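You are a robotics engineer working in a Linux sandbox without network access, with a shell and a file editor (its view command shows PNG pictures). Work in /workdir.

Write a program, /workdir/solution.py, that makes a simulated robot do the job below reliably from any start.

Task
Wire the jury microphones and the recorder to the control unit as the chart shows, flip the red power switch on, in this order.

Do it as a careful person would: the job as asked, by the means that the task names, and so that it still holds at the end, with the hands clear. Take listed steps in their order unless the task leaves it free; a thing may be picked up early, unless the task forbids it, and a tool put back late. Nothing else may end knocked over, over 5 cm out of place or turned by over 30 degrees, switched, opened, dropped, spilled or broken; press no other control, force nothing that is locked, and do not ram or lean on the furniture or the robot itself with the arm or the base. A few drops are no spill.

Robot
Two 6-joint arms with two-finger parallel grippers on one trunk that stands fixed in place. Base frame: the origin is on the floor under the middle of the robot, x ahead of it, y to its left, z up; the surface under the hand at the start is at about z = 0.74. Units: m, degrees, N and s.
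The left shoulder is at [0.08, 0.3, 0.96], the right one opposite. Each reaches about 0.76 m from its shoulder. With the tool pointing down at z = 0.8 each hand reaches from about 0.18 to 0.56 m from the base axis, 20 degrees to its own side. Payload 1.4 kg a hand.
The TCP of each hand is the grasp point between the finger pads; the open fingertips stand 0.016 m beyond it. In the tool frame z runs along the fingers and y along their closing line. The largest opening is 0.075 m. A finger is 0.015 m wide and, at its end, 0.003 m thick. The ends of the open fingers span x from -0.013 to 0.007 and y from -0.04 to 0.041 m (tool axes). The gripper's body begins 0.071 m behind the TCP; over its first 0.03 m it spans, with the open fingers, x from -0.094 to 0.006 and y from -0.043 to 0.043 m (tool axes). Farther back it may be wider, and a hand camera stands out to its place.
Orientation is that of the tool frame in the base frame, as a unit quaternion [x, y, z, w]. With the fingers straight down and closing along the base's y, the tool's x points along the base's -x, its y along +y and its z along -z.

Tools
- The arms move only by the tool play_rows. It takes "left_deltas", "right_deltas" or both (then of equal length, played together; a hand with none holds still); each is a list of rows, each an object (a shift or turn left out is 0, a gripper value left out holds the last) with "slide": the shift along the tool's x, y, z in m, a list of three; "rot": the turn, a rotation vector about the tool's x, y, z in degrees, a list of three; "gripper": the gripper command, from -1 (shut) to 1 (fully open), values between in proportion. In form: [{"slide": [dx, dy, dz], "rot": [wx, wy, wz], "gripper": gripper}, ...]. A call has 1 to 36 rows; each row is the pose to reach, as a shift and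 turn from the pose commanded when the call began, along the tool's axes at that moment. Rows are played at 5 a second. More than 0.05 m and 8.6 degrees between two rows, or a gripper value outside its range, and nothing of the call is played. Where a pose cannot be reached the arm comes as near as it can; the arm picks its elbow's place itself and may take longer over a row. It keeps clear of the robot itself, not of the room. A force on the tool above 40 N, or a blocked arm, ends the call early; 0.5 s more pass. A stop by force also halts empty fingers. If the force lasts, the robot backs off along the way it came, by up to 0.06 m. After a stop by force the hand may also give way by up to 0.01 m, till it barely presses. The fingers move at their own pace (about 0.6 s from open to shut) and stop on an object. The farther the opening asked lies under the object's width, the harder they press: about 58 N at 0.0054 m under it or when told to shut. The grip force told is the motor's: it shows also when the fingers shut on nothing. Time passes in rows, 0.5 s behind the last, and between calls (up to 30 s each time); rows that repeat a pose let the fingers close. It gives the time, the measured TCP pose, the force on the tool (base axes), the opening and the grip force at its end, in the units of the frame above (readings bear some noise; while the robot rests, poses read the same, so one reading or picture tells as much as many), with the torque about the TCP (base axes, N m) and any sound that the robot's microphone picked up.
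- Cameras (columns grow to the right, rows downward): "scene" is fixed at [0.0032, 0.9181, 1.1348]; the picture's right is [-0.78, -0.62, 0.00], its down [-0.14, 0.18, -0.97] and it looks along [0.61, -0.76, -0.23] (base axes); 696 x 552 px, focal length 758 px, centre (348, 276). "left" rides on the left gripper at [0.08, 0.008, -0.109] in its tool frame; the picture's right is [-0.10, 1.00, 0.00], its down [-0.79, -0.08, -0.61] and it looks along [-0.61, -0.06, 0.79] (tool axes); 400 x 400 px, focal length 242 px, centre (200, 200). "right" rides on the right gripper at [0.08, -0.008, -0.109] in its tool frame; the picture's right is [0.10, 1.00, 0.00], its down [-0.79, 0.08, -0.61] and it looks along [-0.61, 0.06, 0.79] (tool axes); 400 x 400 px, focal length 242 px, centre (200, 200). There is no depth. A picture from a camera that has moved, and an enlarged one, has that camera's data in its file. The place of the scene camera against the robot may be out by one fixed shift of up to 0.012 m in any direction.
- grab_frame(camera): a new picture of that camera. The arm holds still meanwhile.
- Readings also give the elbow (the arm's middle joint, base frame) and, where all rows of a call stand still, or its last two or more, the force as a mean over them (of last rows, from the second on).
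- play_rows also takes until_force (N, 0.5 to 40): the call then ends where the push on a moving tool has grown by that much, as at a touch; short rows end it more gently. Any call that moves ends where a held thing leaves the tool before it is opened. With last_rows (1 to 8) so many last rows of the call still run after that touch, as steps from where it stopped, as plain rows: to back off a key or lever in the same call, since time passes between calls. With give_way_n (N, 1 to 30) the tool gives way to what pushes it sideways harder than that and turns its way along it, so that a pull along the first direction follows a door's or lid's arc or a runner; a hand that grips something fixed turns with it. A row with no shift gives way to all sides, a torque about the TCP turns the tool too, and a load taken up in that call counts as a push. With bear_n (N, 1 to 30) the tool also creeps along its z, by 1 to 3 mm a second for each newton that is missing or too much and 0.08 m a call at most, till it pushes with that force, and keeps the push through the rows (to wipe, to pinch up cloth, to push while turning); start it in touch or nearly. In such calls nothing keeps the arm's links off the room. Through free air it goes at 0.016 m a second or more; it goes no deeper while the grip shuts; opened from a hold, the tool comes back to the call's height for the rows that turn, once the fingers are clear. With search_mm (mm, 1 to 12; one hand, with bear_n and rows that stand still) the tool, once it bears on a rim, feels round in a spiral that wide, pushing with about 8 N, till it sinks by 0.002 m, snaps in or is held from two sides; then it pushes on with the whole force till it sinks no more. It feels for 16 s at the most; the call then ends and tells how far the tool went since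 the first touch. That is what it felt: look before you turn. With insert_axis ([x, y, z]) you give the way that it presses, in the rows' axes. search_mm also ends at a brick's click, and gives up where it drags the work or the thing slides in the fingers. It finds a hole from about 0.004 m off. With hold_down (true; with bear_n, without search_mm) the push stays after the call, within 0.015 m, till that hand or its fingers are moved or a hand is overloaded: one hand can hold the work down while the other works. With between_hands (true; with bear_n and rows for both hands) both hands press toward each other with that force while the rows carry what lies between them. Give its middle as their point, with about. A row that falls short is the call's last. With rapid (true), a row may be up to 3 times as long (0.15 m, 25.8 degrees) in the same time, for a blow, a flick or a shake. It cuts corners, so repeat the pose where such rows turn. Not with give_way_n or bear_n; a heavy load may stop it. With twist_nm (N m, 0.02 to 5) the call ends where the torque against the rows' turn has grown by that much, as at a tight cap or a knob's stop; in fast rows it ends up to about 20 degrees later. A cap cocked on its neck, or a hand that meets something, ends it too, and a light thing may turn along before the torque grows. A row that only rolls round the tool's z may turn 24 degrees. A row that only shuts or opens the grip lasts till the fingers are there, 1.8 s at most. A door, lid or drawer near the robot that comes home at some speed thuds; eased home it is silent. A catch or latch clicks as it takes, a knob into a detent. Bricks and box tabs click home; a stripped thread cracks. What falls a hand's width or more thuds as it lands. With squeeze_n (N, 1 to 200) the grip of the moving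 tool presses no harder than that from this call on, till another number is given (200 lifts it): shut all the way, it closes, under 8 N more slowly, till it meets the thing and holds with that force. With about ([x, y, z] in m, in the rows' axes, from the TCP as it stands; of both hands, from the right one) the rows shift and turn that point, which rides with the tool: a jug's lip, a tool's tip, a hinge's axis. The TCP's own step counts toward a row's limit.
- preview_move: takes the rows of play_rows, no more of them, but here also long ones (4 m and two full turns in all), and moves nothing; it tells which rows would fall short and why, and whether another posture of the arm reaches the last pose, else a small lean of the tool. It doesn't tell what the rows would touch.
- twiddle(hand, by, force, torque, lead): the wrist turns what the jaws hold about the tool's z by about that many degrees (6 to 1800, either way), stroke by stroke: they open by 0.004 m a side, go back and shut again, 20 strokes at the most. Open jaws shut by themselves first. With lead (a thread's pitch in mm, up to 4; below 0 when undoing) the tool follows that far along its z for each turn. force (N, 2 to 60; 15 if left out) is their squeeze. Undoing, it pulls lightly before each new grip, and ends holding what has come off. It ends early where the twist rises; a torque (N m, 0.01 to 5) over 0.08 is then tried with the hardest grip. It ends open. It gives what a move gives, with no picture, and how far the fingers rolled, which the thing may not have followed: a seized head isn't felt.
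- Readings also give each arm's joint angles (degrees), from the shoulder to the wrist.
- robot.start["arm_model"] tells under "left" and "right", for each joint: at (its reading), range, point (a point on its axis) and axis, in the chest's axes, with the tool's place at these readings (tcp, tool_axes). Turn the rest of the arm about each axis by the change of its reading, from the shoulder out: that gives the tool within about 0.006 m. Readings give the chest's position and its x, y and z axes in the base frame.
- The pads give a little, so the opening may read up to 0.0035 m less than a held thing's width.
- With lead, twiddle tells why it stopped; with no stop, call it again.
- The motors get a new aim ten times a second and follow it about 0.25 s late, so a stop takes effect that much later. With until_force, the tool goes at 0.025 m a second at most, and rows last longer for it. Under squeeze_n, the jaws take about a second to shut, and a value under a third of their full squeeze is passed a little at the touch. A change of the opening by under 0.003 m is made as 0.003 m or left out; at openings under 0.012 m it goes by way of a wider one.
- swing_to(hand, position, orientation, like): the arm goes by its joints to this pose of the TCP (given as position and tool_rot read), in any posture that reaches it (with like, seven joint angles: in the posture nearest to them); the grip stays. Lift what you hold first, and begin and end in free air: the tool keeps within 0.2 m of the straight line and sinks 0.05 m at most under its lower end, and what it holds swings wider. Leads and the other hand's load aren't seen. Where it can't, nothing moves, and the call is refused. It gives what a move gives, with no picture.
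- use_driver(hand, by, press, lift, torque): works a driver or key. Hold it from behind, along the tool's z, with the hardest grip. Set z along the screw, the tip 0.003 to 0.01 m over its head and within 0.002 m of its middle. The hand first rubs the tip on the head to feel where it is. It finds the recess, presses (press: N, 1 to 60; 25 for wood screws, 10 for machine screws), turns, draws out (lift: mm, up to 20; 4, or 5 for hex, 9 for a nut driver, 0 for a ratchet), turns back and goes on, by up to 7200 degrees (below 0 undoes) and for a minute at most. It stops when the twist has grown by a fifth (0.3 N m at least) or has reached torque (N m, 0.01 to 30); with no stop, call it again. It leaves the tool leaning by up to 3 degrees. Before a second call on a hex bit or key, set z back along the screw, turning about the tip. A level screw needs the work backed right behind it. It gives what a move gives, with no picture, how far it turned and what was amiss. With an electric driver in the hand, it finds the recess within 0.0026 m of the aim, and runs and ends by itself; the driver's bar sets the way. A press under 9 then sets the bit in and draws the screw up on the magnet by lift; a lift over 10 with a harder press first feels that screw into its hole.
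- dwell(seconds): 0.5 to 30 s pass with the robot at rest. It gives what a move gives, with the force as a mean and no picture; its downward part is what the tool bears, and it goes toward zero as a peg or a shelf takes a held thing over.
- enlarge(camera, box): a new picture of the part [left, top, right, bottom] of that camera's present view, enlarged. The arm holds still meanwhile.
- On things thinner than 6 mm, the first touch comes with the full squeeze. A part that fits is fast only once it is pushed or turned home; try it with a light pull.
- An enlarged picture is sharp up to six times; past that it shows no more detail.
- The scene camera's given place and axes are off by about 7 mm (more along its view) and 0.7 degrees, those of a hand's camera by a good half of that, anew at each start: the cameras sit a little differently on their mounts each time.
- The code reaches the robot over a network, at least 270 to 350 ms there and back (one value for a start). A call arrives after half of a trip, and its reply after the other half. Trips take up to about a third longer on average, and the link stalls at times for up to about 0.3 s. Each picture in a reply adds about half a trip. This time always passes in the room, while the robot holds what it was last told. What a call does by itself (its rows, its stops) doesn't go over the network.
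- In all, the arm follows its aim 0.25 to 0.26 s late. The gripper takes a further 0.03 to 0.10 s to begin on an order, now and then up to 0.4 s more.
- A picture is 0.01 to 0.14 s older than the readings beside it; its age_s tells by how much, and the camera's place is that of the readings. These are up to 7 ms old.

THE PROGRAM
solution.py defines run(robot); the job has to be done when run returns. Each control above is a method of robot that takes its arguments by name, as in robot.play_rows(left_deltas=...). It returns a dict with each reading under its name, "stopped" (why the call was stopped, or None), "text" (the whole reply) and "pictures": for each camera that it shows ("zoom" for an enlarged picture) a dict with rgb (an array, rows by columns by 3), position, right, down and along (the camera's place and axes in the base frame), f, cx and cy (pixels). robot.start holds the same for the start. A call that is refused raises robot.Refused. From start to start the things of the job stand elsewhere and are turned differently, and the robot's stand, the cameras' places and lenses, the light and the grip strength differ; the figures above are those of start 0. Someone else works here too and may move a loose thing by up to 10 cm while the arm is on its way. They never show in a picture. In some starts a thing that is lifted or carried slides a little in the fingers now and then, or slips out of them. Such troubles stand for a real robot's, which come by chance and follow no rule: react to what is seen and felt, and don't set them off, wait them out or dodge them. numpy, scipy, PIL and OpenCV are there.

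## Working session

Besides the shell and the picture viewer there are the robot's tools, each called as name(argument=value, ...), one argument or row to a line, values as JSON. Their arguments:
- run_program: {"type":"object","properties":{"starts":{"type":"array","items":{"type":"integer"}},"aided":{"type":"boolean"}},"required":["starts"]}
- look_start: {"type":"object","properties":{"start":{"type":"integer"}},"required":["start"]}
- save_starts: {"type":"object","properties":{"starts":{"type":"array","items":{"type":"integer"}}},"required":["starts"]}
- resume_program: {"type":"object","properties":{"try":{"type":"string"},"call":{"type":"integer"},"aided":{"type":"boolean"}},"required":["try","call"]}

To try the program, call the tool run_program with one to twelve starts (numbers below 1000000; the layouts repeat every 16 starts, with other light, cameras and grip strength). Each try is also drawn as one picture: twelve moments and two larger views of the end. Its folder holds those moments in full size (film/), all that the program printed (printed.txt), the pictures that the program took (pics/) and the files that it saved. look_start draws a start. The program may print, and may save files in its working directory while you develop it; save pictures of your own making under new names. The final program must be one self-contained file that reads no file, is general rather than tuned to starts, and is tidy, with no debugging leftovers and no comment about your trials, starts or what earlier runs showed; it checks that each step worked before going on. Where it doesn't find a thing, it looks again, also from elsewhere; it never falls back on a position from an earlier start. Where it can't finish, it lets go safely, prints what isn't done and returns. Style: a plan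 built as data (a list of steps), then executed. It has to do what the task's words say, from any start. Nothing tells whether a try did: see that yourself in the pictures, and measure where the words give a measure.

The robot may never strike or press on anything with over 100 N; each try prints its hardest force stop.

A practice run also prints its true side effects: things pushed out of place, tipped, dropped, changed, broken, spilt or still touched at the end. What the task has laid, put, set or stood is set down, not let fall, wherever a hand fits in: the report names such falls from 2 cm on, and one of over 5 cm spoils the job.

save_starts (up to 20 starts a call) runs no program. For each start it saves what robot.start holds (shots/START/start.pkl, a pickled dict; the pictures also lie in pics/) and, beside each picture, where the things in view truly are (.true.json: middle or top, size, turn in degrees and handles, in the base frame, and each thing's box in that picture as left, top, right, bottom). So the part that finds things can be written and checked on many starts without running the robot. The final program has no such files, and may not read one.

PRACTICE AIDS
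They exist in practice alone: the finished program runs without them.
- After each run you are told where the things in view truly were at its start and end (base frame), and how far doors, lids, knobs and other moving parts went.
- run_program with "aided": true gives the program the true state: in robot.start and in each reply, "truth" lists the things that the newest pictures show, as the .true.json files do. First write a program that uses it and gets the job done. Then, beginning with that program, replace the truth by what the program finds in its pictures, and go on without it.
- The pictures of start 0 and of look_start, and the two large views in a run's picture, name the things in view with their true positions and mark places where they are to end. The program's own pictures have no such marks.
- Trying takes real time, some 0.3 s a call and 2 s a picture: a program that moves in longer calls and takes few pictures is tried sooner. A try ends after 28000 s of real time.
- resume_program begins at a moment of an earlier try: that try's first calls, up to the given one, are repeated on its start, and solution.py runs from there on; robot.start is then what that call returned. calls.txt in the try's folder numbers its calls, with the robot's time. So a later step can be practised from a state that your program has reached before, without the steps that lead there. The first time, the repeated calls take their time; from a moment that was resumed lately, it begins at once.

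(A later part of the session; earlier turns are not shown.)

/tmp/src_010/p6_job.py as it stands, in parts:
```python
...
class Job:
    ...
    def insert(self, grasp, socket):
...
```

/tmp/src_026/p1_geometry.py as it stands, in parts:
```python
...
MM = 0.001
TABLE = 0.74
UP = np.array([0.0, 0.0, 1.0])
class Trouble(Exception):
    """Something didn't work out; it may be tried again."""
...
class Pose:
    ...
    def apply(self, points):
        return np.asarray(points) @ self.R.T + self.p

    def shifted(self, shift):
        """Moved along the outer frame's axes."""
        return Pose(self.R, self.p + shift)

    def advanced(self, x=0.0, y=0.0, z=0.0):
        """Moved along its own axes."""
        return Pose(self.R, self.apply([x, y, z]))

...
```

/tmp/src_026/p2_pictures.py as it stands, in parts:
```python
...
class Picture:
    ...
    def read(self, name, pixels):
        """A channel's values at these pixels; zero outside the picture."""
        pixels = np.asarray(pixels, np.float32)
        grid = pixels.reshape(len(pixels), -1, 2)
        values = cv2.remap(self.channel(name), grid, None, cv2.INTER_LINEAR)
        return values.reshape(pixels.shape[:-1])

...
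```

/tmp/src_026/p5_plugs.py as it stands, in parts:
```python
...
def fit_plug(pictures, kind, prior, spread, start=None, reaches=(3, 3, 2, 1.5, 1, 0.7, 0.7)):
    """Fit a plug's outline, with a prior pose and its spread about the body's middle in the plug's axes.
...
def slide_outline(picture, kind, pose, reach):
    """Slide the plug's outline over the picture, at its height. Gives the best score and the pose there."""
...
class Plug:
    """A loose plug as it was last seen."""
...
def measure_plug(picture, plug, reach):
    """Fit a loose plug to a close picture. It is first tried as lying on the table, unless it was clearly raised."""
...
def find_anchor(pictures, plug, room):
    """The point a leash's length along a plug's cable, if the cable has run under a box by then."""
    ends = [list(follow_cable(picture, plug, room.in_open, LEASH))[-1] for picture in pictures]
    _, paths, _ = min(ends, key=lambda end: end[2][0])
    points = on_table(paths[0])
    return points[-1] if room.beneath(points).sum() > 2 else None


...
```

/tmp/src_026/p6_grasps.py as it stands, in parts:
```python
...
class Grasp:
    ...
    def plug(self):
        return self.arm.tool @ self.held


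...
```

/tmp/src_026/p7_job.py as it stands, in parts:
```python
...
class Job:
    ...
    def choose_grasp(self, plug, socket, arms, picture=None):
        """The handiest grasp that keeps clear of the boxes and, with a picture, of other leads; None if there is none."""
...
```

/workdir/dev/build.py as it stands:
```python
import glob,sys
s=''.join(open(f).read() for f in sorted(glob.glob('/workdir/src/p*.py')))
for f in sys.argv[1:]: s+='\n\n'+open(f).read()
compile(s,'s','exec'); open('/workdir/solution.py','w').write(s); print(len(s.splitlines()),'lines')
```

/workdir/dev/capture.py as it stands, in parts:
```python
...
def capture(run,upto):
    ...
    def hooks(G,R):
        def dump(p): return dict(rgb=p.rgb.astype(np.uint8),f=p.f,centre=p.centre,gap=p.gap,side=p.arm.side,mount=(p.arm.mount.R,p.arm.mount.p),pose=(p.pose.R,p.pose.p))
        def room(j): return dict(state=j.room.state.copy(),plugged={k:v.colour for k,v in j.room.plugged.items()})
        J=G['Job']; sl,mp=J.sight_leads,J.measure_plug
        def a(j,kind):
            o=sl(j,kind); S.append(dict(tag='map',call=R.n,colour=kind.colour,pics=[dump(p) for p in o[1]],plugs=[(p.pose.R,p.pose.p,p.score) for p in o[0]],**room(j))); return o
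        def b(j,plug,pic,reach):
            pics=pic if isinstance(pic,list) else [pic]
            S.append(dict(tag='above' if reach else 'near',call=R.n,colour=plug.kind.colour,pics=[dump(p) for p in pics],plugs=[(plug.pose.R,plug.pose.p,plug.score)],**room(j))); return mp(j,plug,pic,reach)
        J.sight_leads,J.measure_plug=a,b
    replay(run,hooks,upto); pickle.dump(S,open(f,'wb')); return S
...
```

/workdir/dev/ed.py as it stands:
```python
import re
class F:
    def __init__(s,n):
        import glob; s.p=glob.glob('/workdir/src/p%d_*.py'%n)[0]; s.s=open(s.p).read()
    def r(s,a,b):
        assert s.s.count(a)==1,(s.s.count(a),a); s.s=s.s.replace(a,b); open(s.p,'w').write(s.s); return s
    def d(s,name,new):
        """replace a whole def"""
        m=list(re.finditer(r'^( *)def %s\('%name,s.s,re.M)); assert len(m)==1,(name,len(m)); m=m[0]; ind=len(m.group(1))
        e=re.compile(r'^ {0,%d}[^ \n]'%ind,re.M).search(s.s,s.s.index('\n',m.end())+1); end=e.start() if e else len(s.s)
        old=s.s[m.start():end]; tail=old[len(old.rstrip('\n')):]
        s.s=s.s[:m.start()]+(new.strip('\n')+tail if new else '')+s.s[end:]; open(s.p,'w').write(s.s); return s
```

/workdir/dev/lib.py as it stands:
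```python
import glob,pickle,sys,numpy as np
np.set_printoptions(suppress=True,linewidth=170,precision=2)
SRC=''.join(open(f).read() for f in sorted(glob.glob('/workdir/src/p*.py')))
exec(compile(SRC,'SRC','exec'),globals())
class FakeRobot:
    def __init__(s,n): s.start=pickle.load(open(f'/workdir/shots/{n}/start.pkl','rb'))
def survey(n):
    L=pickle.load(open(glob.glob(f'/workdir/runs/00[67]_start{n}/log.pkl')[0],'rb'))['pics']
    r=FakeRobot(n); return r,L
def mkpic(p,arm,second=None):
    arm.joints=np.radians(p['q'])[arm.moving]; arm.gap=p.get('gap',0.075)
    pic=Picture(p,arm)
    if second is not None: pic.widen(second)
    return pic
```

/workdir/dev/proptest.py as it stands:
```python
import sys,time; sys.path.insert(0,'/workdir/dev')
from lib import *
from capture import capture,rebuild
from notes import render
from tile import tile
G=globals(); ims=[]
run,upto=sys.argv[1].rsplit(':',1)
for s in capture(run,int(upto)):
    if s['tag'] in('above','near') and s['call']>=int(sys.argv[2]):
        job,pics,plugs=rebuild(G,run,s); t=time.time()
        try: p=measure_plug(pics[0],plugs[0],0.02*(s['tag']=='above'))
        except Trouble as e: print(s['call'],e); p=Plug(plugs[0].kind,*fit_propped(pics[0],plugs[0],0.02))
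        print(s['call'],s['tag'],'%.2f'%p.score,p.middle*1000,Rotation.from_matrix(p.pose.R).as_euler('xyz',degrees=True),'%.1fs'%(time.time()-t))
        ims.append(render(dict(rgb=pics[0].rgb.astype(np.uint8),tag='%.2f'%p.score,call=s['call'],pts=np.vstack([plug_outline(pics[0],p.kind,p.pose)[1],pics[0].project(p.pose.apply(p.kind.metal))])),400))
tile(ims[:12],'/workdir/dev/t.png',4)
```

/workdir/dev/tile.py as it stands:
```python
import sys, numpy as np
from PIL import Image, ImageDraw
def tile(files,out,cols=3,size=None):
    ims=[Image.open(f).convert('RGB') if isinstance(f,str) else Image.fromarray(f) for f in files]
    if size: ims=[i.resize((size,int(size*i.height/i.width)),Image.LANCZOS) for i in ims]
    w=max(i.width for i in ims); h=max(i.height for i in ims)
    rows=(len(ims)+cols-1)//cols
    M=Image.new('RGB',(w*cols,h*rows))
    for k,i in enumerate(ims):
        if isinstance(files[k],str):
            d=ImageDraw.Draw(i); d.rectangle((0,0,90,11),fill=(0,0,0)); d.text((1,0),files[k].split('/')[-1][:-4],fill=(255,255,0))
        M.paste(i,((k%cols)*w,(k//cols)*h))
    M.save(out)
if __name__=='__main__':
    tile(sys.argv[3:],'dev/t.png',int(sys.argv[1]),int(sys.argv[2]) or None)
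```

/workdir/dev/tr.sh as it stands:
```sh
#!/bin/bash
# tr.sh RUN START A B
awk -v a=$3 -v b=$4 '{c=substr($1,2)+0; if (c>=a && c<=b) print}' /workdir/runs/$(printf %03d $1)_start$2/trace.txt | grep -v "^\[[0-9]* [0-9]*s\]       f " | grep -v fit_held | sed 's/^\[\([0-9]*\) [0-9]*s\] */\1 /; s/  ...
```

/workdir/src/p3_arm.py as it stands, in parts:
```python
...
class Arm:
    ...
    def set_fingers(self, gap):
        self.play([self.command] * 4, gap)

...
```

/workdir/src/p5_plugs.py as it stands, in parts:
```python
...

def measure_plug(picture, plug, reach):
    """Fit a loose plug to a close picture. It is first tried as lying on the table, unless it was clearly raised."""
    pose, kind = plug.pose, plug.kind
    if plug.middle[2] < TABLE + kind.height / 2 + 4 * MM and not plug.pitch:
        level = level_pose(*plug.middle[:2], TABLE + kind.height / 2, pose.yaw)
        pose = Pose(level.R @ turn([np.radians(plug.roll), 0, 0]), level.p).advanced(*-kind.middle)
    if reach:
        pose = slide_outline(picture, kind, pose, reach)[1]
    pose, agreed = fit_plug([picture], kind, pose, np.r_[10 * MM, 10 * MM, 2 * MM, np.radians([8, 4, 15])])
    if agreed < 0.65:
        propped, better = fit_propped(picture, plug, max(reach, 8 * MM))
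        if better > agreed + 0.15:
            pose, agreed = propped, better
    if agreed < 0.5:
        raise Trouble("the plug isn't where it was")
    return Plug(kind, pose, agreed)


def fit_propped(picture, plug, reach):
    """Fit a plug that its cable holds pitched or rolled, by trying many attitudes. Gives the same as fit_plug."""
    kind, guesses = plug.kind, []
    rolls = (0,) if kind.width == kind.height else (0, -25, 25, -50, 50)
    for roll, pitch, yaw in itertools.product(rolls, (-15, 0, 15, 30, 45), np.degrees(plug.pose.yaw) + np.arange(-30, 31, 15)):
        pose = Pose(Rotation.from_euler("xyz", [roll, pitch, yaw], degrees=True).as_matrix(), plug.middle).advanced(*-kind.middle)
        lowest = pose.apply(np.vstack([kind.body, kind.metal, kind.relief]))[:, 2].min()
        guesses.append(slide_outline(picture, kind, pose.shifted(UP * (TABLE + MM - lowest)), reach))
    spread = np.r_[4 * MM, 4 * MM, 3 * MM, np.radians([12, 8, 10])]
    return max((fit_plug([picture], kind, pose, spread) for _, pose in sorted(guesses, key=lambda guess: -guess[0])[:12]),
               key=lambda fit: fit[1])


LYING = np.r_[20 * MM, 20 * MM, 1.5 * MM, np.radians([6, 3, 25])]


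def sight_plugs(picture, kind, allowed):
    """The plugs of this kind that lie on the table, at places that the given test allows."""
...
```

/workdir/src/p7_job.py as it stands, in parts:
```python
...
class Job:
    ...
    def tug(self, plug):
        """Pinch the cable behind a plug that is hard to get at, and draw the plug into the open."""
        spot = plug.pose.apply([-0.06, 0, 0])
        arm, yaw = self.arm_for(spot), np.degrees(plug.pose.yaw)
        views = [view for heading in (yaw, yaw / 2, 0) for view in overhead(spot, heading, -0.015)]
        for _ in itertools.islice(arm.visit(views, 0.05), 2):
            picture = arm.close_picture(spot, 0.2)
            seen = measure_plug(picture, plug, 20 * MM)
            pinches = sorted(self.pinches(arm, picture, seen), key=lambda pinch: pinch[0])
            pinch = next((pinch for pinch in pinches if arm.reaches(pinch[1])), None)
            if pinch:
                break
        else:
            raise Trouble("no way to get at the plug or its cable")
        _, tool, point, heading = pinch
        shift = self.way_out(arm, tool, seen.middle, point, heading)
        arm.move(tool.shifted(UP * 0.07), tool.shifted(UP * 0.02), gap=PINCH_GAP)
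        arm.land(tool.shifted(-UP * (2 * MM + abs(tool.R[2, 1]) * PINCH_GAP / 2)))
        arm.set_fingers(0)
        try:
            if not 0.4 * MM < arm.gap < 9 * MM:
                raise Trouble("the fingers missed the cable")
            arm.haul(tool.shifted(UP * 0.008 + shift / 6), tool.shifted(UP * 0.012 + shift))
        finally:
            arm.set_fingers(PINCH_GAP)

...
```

View /workdir/dev/t.png

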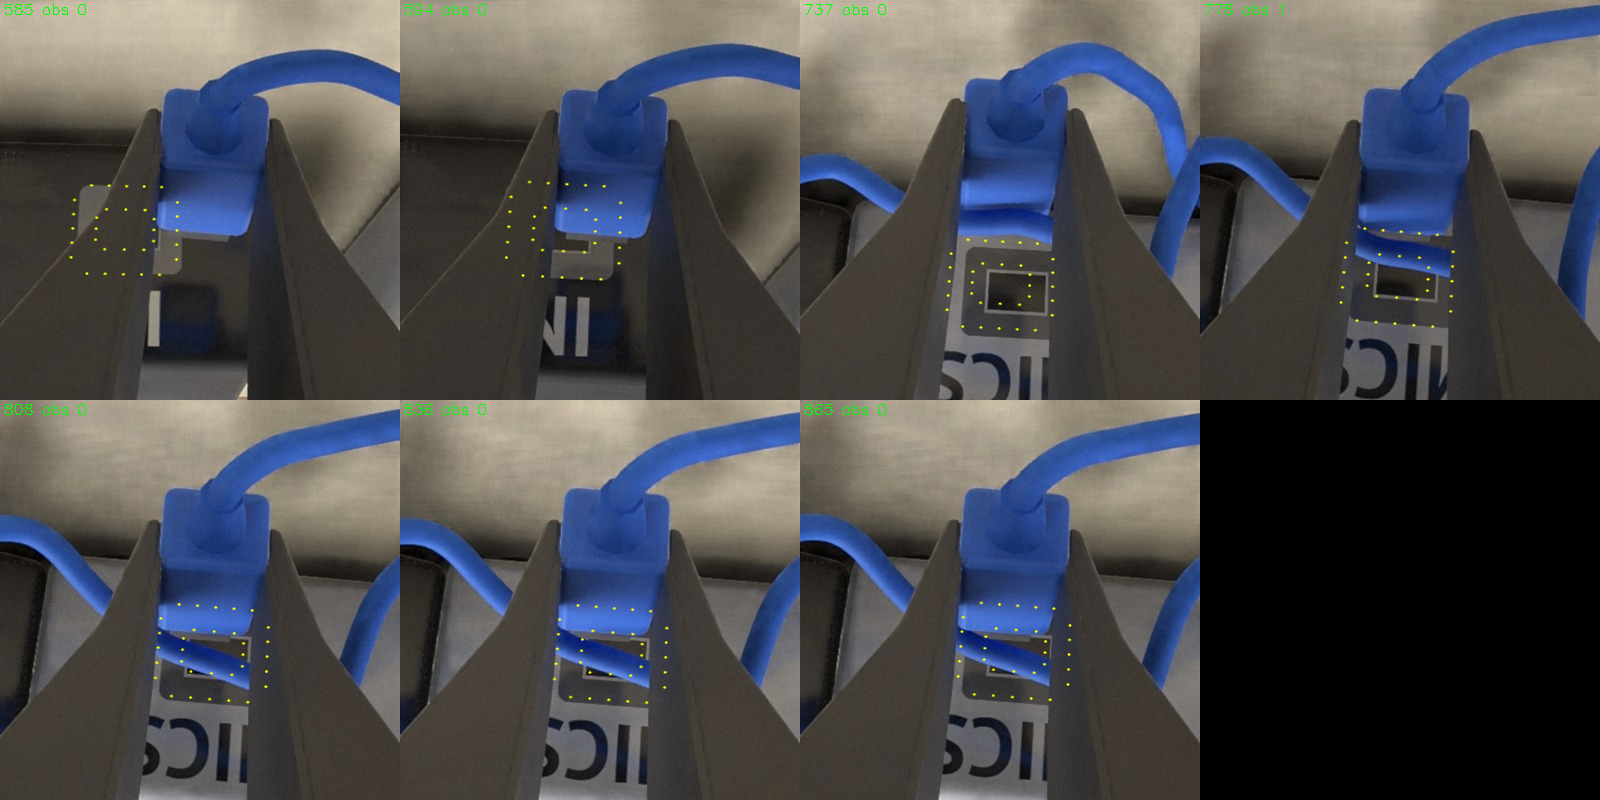

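```bash
cd /workdir && export OMP_NUM_THREADS=1 OPENBLAS_NUM_THREADS=1 && python - <<'E'
import sys; sys.path.insert(0,'dev')
from ed import F
F(4).r("if framed or score > 0.72 and len(normals) >= 6:","if framed or score > 0.75 and len(normals) >= 6 or score > 0.87 and len(normals) >= 3:")
f=F(7)
f.r('''            plug.anchor = find_anchor(self.maps, plug, self.room)
''','''            plug.anchor = find_anchor(self.maps, plug, self.room)
            if plug.anchor is None and self.released and np.linalg.norm(plug.middle - self.released.middle) < 25 * MM:
                plug.anchor = self.released.anchor
''')
f.r('''        self.grasp.arm.set_fingers(self.grasp.kind.width + 10 * MM)
        self.grasp = None
''','''        self.grasp.arm.set_fingers(self.grasp.kind.width + 10 * MM)
        self.grasp, self.released = None, Plug(self.grasp.kind, self.grasp.plug, 1.0, self.anchor)
''')
f.r("        self.mate = None\n","        self.mate = self.released = None\n")
E
dev/tr.sh 26 52 310 425 150 | grep -v "observe\|mouth\|let_go"; python dev/notes.py 26:52 4 400 _plug grips 322-425
```

```text
322 pairs [['451,188/-98 0.99', '503,179/-101 0.96'], ['479,-61/72 0.89', '535,-26/-1 1.00']]
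322 plug_in [('microphone 2', 'IN')]
322 grasp right [478. -69. 761. 15. 72. 8.] gap 31 plug yaw 72 
325 measure_plug 0.48 [477.7 -42.3 751. ] [21.6 12.9 76.9] d [-5.4 2.4 5.9] [13.1 5.4 4.2] gap 50.2
325 propped 0.89 [475.7 -61.1 777.3] [10.7 34.7 70.1]
325 grasp right [470. -77. 803. 0. 70. 2.] gap 31 plug yaw 70 
327 measure_plug 0.88 [473.6 -62.4 780. ] [11. 33.8 70.4] d [-3.2 1.6 0.8] [ 0.1 -0.8 0.4] gap 31.2
332 PRINT Setback while trying to join microphone 1 OUT to microphone 2 IN: the fingers closed to 0.0 mm
347 pairs [['452,188/-98 1.00', '503,179/-101 0.95'], ['479,-53/70 0.89', '535,-27/-1 1.00']]
347 plug_in [('microphone 2', 'IN')]
347 grasp right [478. -62. 761. 15. 70. 9.] gap 31 plug yaw 70 
350 measure_plug 0.64 [482.6 -41. 747. ] [10.9 8.7 66.8] d [-2.2 -0.6 3.8] [ 2.1 -2.2 -2.4] gap 50.0
350 propped 0.85 [475.5 -57. 774.2] [15.3 33.1 71.4]
350 grasp right [473. -79. 800. 15. 71. 15.] gap 31 plug yaw 71 
352 measure_plug 0.78 [476.9 -69.2 783.6] [25. 21.3 76. ] d [-14.5 -4.5 3.1] [ 6.9 -10.2 7.3] gap 31.0
352 PRINT Setback while trying to join microphone 1 OUT to microphone 2 IN: the plug has moved
368 pairs [['452,187/-97 1.00', '504,178/-102 0.97'], ['480,-62/72 0.91', '535,-27/-1 1.00']]
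368 plug_in [('microphone 2', 'IN')]
368 grasp right [478. -74. 761. 30. 72. 8.] gap 27 plug yaw 72 
371 measure_plug 0.48 [478.4 -42.8 751.7] [22.2 12.3 76.2] d [-6.3 2. 6.8] [13.5 4.6 3.5] gap 50.4
371 propped 0.89 [476.4 -61.4 777.3] [11.1 34.6 70.3]
371 grasp right [472. -77. 803. 0. 80. 2.] gap 34 plug yaw 70 
373 measure_plug 0.84 [476.6 -63.9 780.7] [14.5 34.7 73.6] d [-3.8 -0.8 1.7] [1.5 0.7 2.6] gap 33.6
378 PRINT Setback while trying to join microphone 1 OUT to microphone 2 IN: the fingers closed to 0.0 mm
393 pairs [['452,187/-99 0.98', '503,178/-100 0.95'], ['479,-53/70 0.88', '535,-27/-1 1.00']]
393 plug_in [('microphone 2', 'IN')]
393 tug []
396 measure_plug 0.64 [483.1 -42.2 745. ] [10.9 9.4 66.8] d [-1.8 -0.9 1.7] [ 2.4 -1.2 -2.6] gap 49.6
396 propped 0.89 [475.5 -58.8 773.5] [16.2 29.6 70.8]
396 grips [15.7 12.1 11.6 13.2 10.3 6.3 5.2 2. 2. 2.2 2.4 2.6 3.7 9. 11.1 11.3]
396 pull [ 419. -118. 758. 22. 40. 0.] [-47. -17. 0.]
403 PRINT Setback while trying to join microphone 1 OUT to microphone 2 IN: the plug had to be drawn into the open
419 pairs [['453,187/-97 0.99', '504,178/-101 0.96'], ['472,-83/61 0.79', '535,-27/-1 1.00']]
419 plug_in [('microphone 2', 'IN')]
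419 grasp right [468. -95. 763. 30. 51. 16.] gap 34 plug yaw 61 
422 measure_plug 0.39 [471.3 -59.2 746.1] [-2.7 2.4 61.7] d [ 2.7 0. -0.9] [-9.8 2.4 -0. ] gap 49.6
422 propped 0.94 [480.8 -68.6 747.1] [ 0.5 15.8 44.9]
422 grasp right [465. -85. 766. 15. 45. 0.] gap 31 plug yaw 45 
424 measure_plug 0.89 [480.4 -66.7 747.4] [ 0.2 15.3 45. ] d [1. 1.6 0.6] [-0.3 -0.5 0. ] gap 30.8
```

View /workdir/dev/t.png

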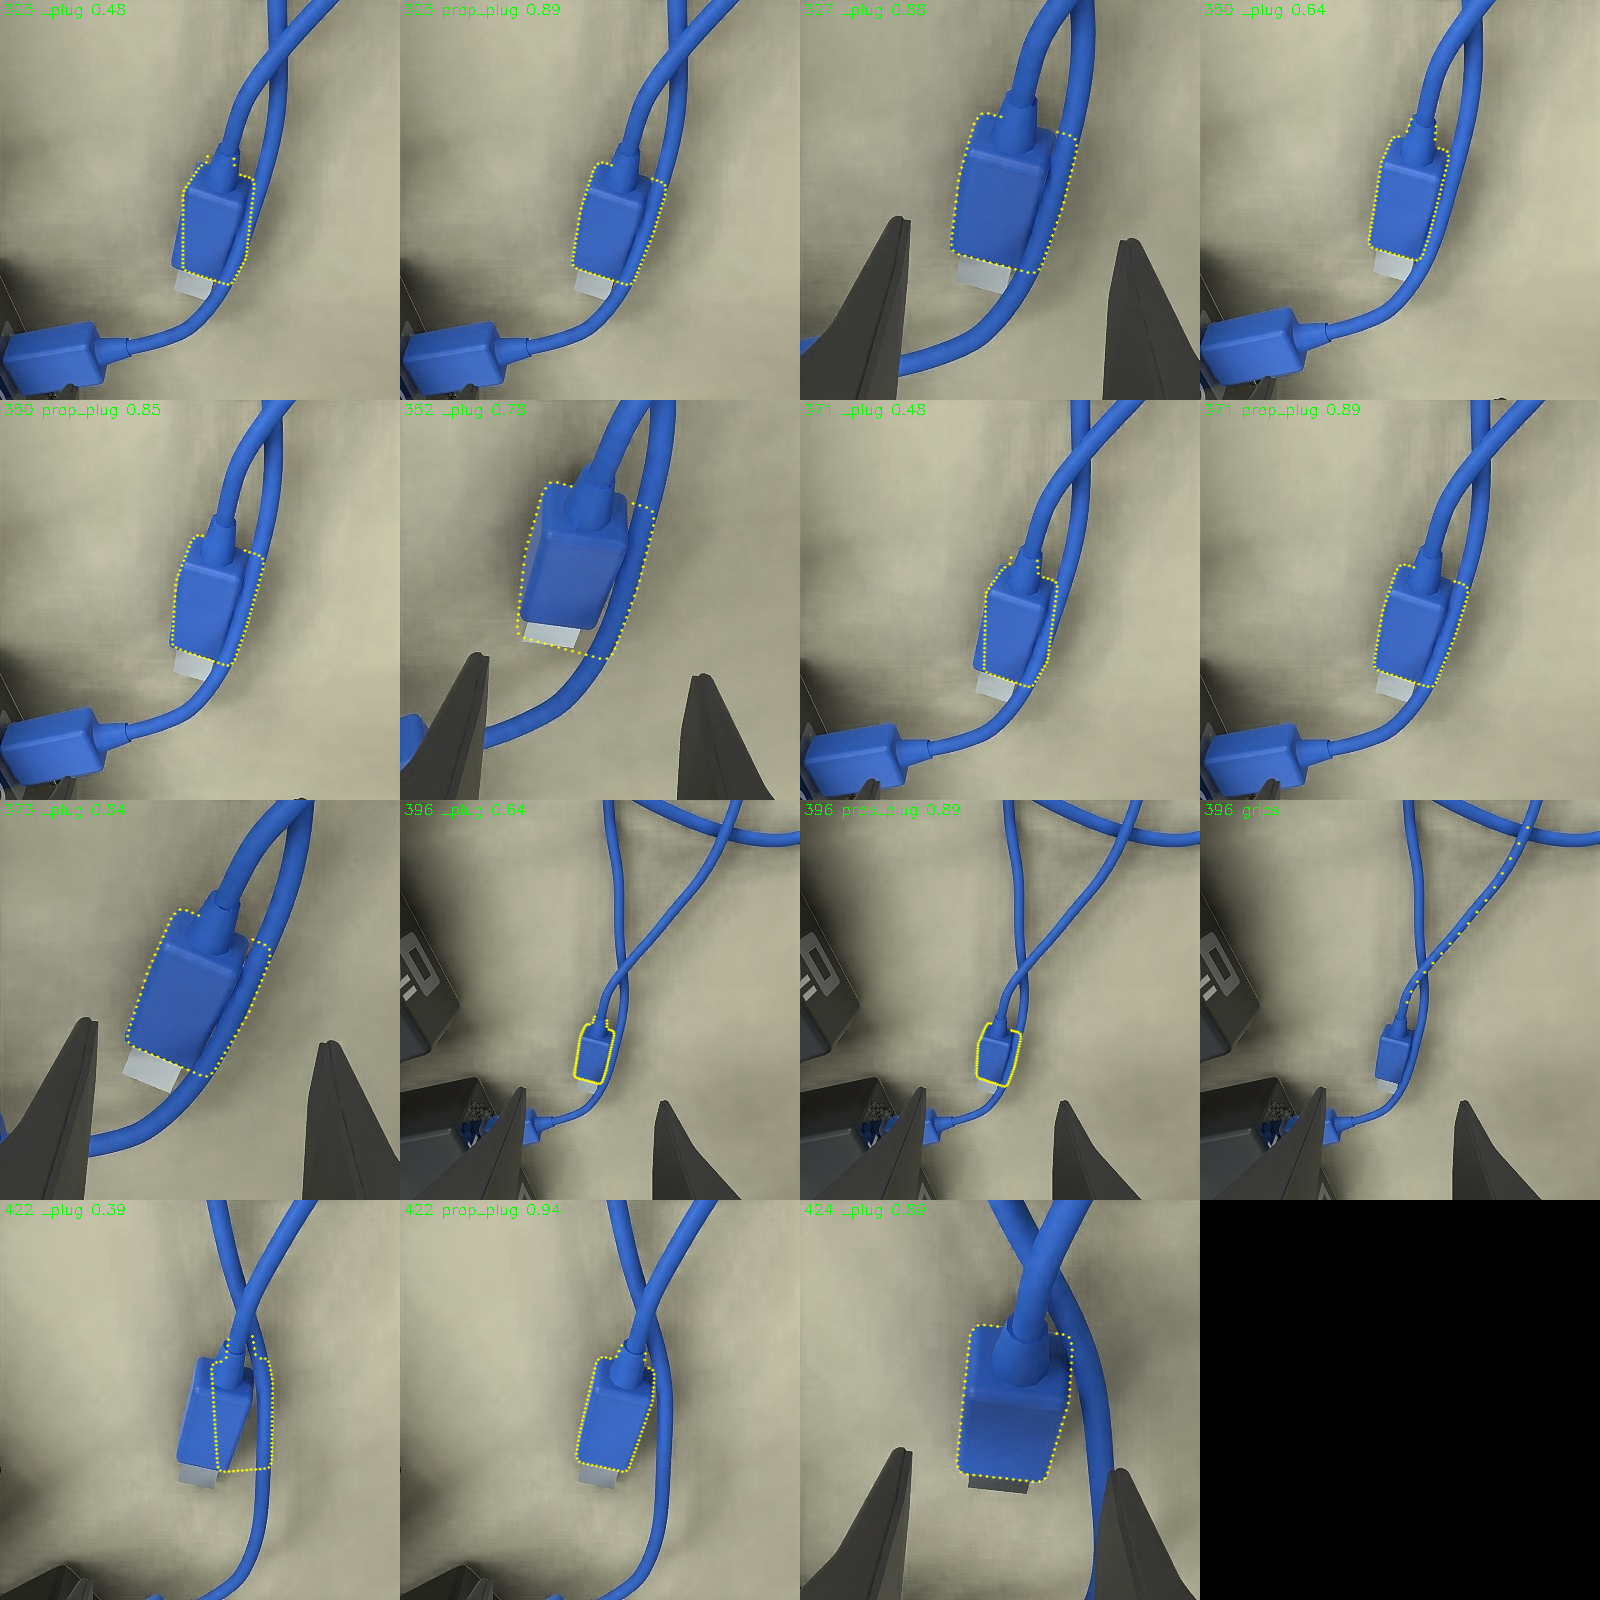

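```bash
cd /workdir && export OMP_NUM_THREADS=1 OPENBLAS_NUM_THREADS=1 && python - <<'E'
import sys; sys.path.insert(0,'dev')
from ed import F
f=F(5)
f.d('fit_propped','''
def fit_propped(picture, plug, reach):
    """Fit a plug that its cable holds pitched or rolled, by trying many attitudes. Gives the same as fit_plug."""
    def hover(pose):
        return pose.apply(np.vstack([kind.body, kind.metal, kind.relief]))[:, 2].min() - TABLE

    kind, guesses, fits = plug.kind, [], []
    rolls = (0,) if kind.width == kind.height else (0, -25, 25, -50, 50)
    for angles in itertools.product(rolls, (-15, 0, 15, 30, 45), np.degrees(plug.pose.yaw) + np.arange(-30, 31, 15)):
        pose = Pose(Rotation.from_euler("xyz", angles, degrees=True).as_matrix(), plug.middle).advanced(*-kind.middle)
        guesses.append(slide_outline(picture, kind, pose.shifted(UP * (MM - hover(pose))), reach))
    for _, pose in sorted(guesses, key=lambda guess: -guess[0])[:20]:
        pose, agreed = fit_plug([picture], kind, pose, np.r_[4 * MM, 4 * MM, 2 * MM, np.radians([12, 8, 10])],
                                reaches=(2, 1.5, 1.5, 1, 0.7, 0.7))
        fits.append((pose, agreed - max(0, abs(hover(pose)) - 5 * MM) / (20 * MM)))
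    return max(fits, key=lambda fit: fit[1])
''')
f.r("def measure_plug(picture, plug, reach):","def measure_plug(picture, plug, reach, least=0.5):")
f.r("""    if agreed < 0.5:
        raise Trouble("the plug isn't where""","""    if agreed < least:
        raise Trouble("the plug isn't where""")
F(7).r("seen = measure_plug(picture, plug, 20 * MM)","seen = measure_plug(picture, plug, 20 * MM, least=0.35)")
s=open('dev/capture.py').read()
s=s.replace("sl,mp=J.sight_leads,J.measure_plug","sl,mp=J.sight_leads,G['measure_plug']; JJ=[]")
s=s.replace("o=sl(j,kind);","JJ[:]=[j]; o=sl(j,kind);")
s=s.replace("def b(j,plug,pic,reach):\n","def b(pic,plug,reach,**k):\n            j=JJ[0]\n").replace("return mp(j,plug,pic,reach)","return mp(pic,plug,reach,**k)")
s=s.replace("J.sight_leads,J.measure_plug=a,b","J.sight_leads,G['measure_plug']=a,b")
open('dev/capture.py','w').write(s)
E
cd dev; (python capture.py 26:52:430 & python capture.py 26:83:770; wait); cd ..; python dev/proptest.py 25:67:640 560; python dev/proptest.py 26:83:770 620; cp dev/t.png dev/m0.png;  python dev/proptest.py 26:52:430 320
```

```text
26:83:770 44
26:52:430 32
562 above 1.00 [481.84  23.98 752.82] [ 22.01  15.97 -39.72] 0.6s
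587 above 1.00 [482.17  24.21 753.16] [ 22.69  15.47 -39.38] 0.6s
600 above 1.00 [482.11  24.08 754.08] [ 22.83  15.55 -39.49] 0.7s
613 above 1.00 [481.53  23.02 751.97] [ 21.9   15.64 -39.65] 0.6s
626 above 1.00 [482.22  24.17 753.88] [ 23.44  15.79 -39.47] 0.7s
639 above 1.00 [481.94  23.86 753.92] [ 23.69  15.31 -39.57] 0.6s
631 above 0.87 [517.05  -4.37 754.34] [27.58 -0.33 21.62] 0.0s
633 near 0.85 [515.79   1.65 752.81] [26.71 -1.02 21.38] 0.4s
657 above 0.87 [514.54 -11.47 753.9 ] [33.92 -0.23 -1.74] 0.0s
659 near 0.82 [515.49  -6.47 751.86] [35.21 -1.21 -1.66] 0.0s
678 above 0.90 [515.69  -3.83 753.44] [25.31 -0.08  6.71] 0.0s
680 near 0.86 [515.02   0.36 752.79] [23.7   0.18  6.61] 0.0s
705 above 0.90 [506.72  -8.7  749.47] [25.16  0.07  6.68] 0.0s
723 above 0.87 [503.2  -11.37 752.08] [18.02 -0.87 -0.87] 0.0s
725 near 0.86 [502.27  -7.27 751.09] [17.43 -0.9  -0.71] 0.4s
765 above 1.00 [460.56  30.16 751.44] [ 22.77  -1.62 -21.72] 0.0s
767 near 0.98 [459.15  35.08 751.22] [ 21.62  -0.63 -21.52] 0.0s
325 the plug isn't where it was
325 above 0.57 [475.74 -57.18 763.45] [52.18 20.7  67.42] 1.3s
327 near 0.88 [469.45 -74.19 788.38] [11.   33.8  70.39] 0.0s
350 above 0.64 [476.71 -54.58 749.33] [10.92  8.74 66.77] 0.7s
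352 near 0.78 [473.47 -82.75 789.04] [24.99 21.26 75.98] 0.0s
371 the plug isn't where it was
371 above 0.55 [477.17 -56.23 749.77] [  1.1  -20.69  61.3 ] 1.3s
373 near 0.84 [473.15 -75.7  789.22] [14.52 34.73 73.59] 0.0s
396 above 0.64 [477.26 -55.76 747.46] [10.9   9.41 66.75] 0.6s
422 above 0.96 [470.47 -78.95 751.53] [ 0.61 16.24 45.03] 0.7s
424 near 0.89 [470.16 -76.94 751.37] [ 0.2  15.34 44.96] 0.0s
```

View /workdir/dev/t.png

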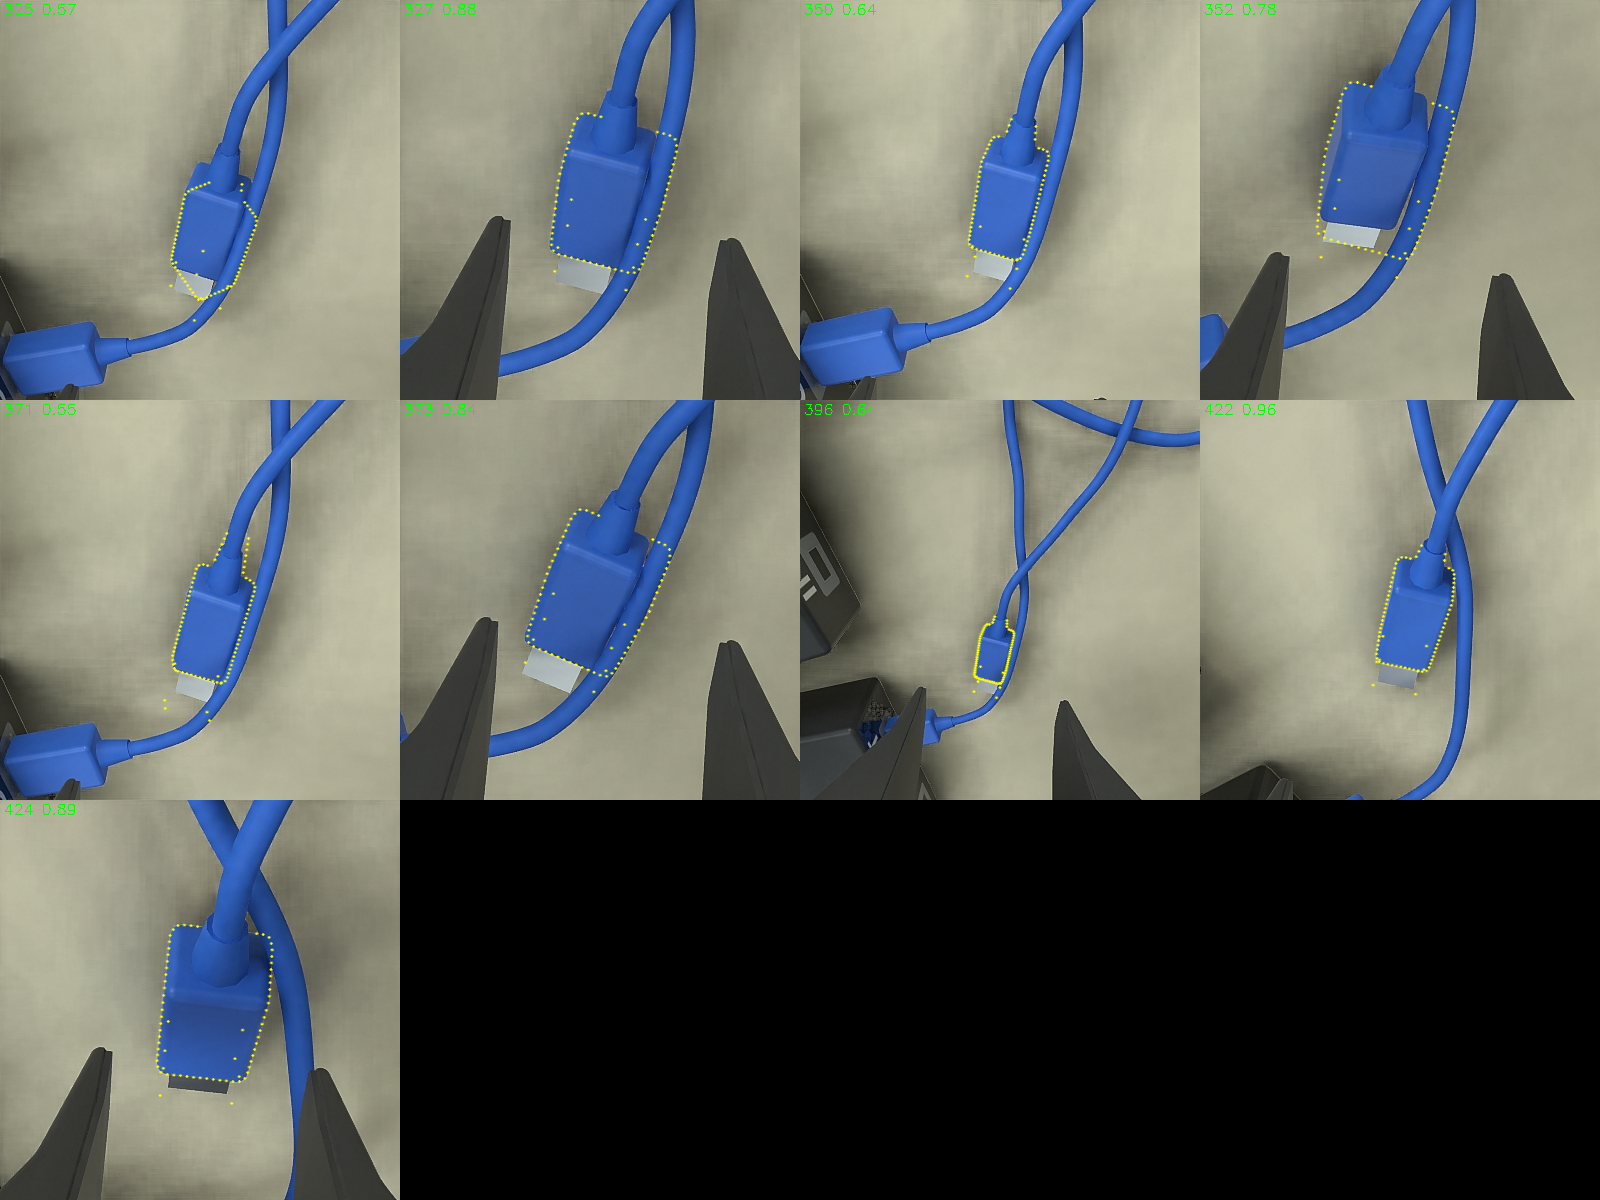

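```bash
cd /workdir && export OMP_NUM_THREADS=1 OPENBLAS_NUM_THREADS=1 && python - <<'E'
import sys; sys.path.insert(0,'dev')
from ed import F
f=F(5)
f.r("def measure_plug(picture, plug, reach, least=0.5):","def measure_plug(picture, plug, reach):")
f.r("if agreed < least:","if agreed < 0.35:")
f=F(7)
f.r("seen = measure_plug(picture, plug, 20 * MM, least=0.35)","seen = measure_plug(picture, plug, 20 * MM)")
f.r("grasp = self.choose_grasp(plug, socket, [arm], above)","grasp = self.choose_grasp(plug, socket, [arm], above) if plug.score > 0.5 else None")
f.r('''"""Take a loose plug. Gives the grasp, or None if the fingers have no room there."""''','''"""Take a loose plug. Gives the grasp, or None if it lies too close among other things."""''')
f.r("if np.linalg.norm(shift) > 14 * MM:","if nearer.score < 0.45 or np.linalg.norm(shift) > 14 * MM:")
E
python dev/build.py dev/wrap.py; rm -rf /tmp/src_027; cp -r src /tmp/src_027
```

```text
2213 lines
```

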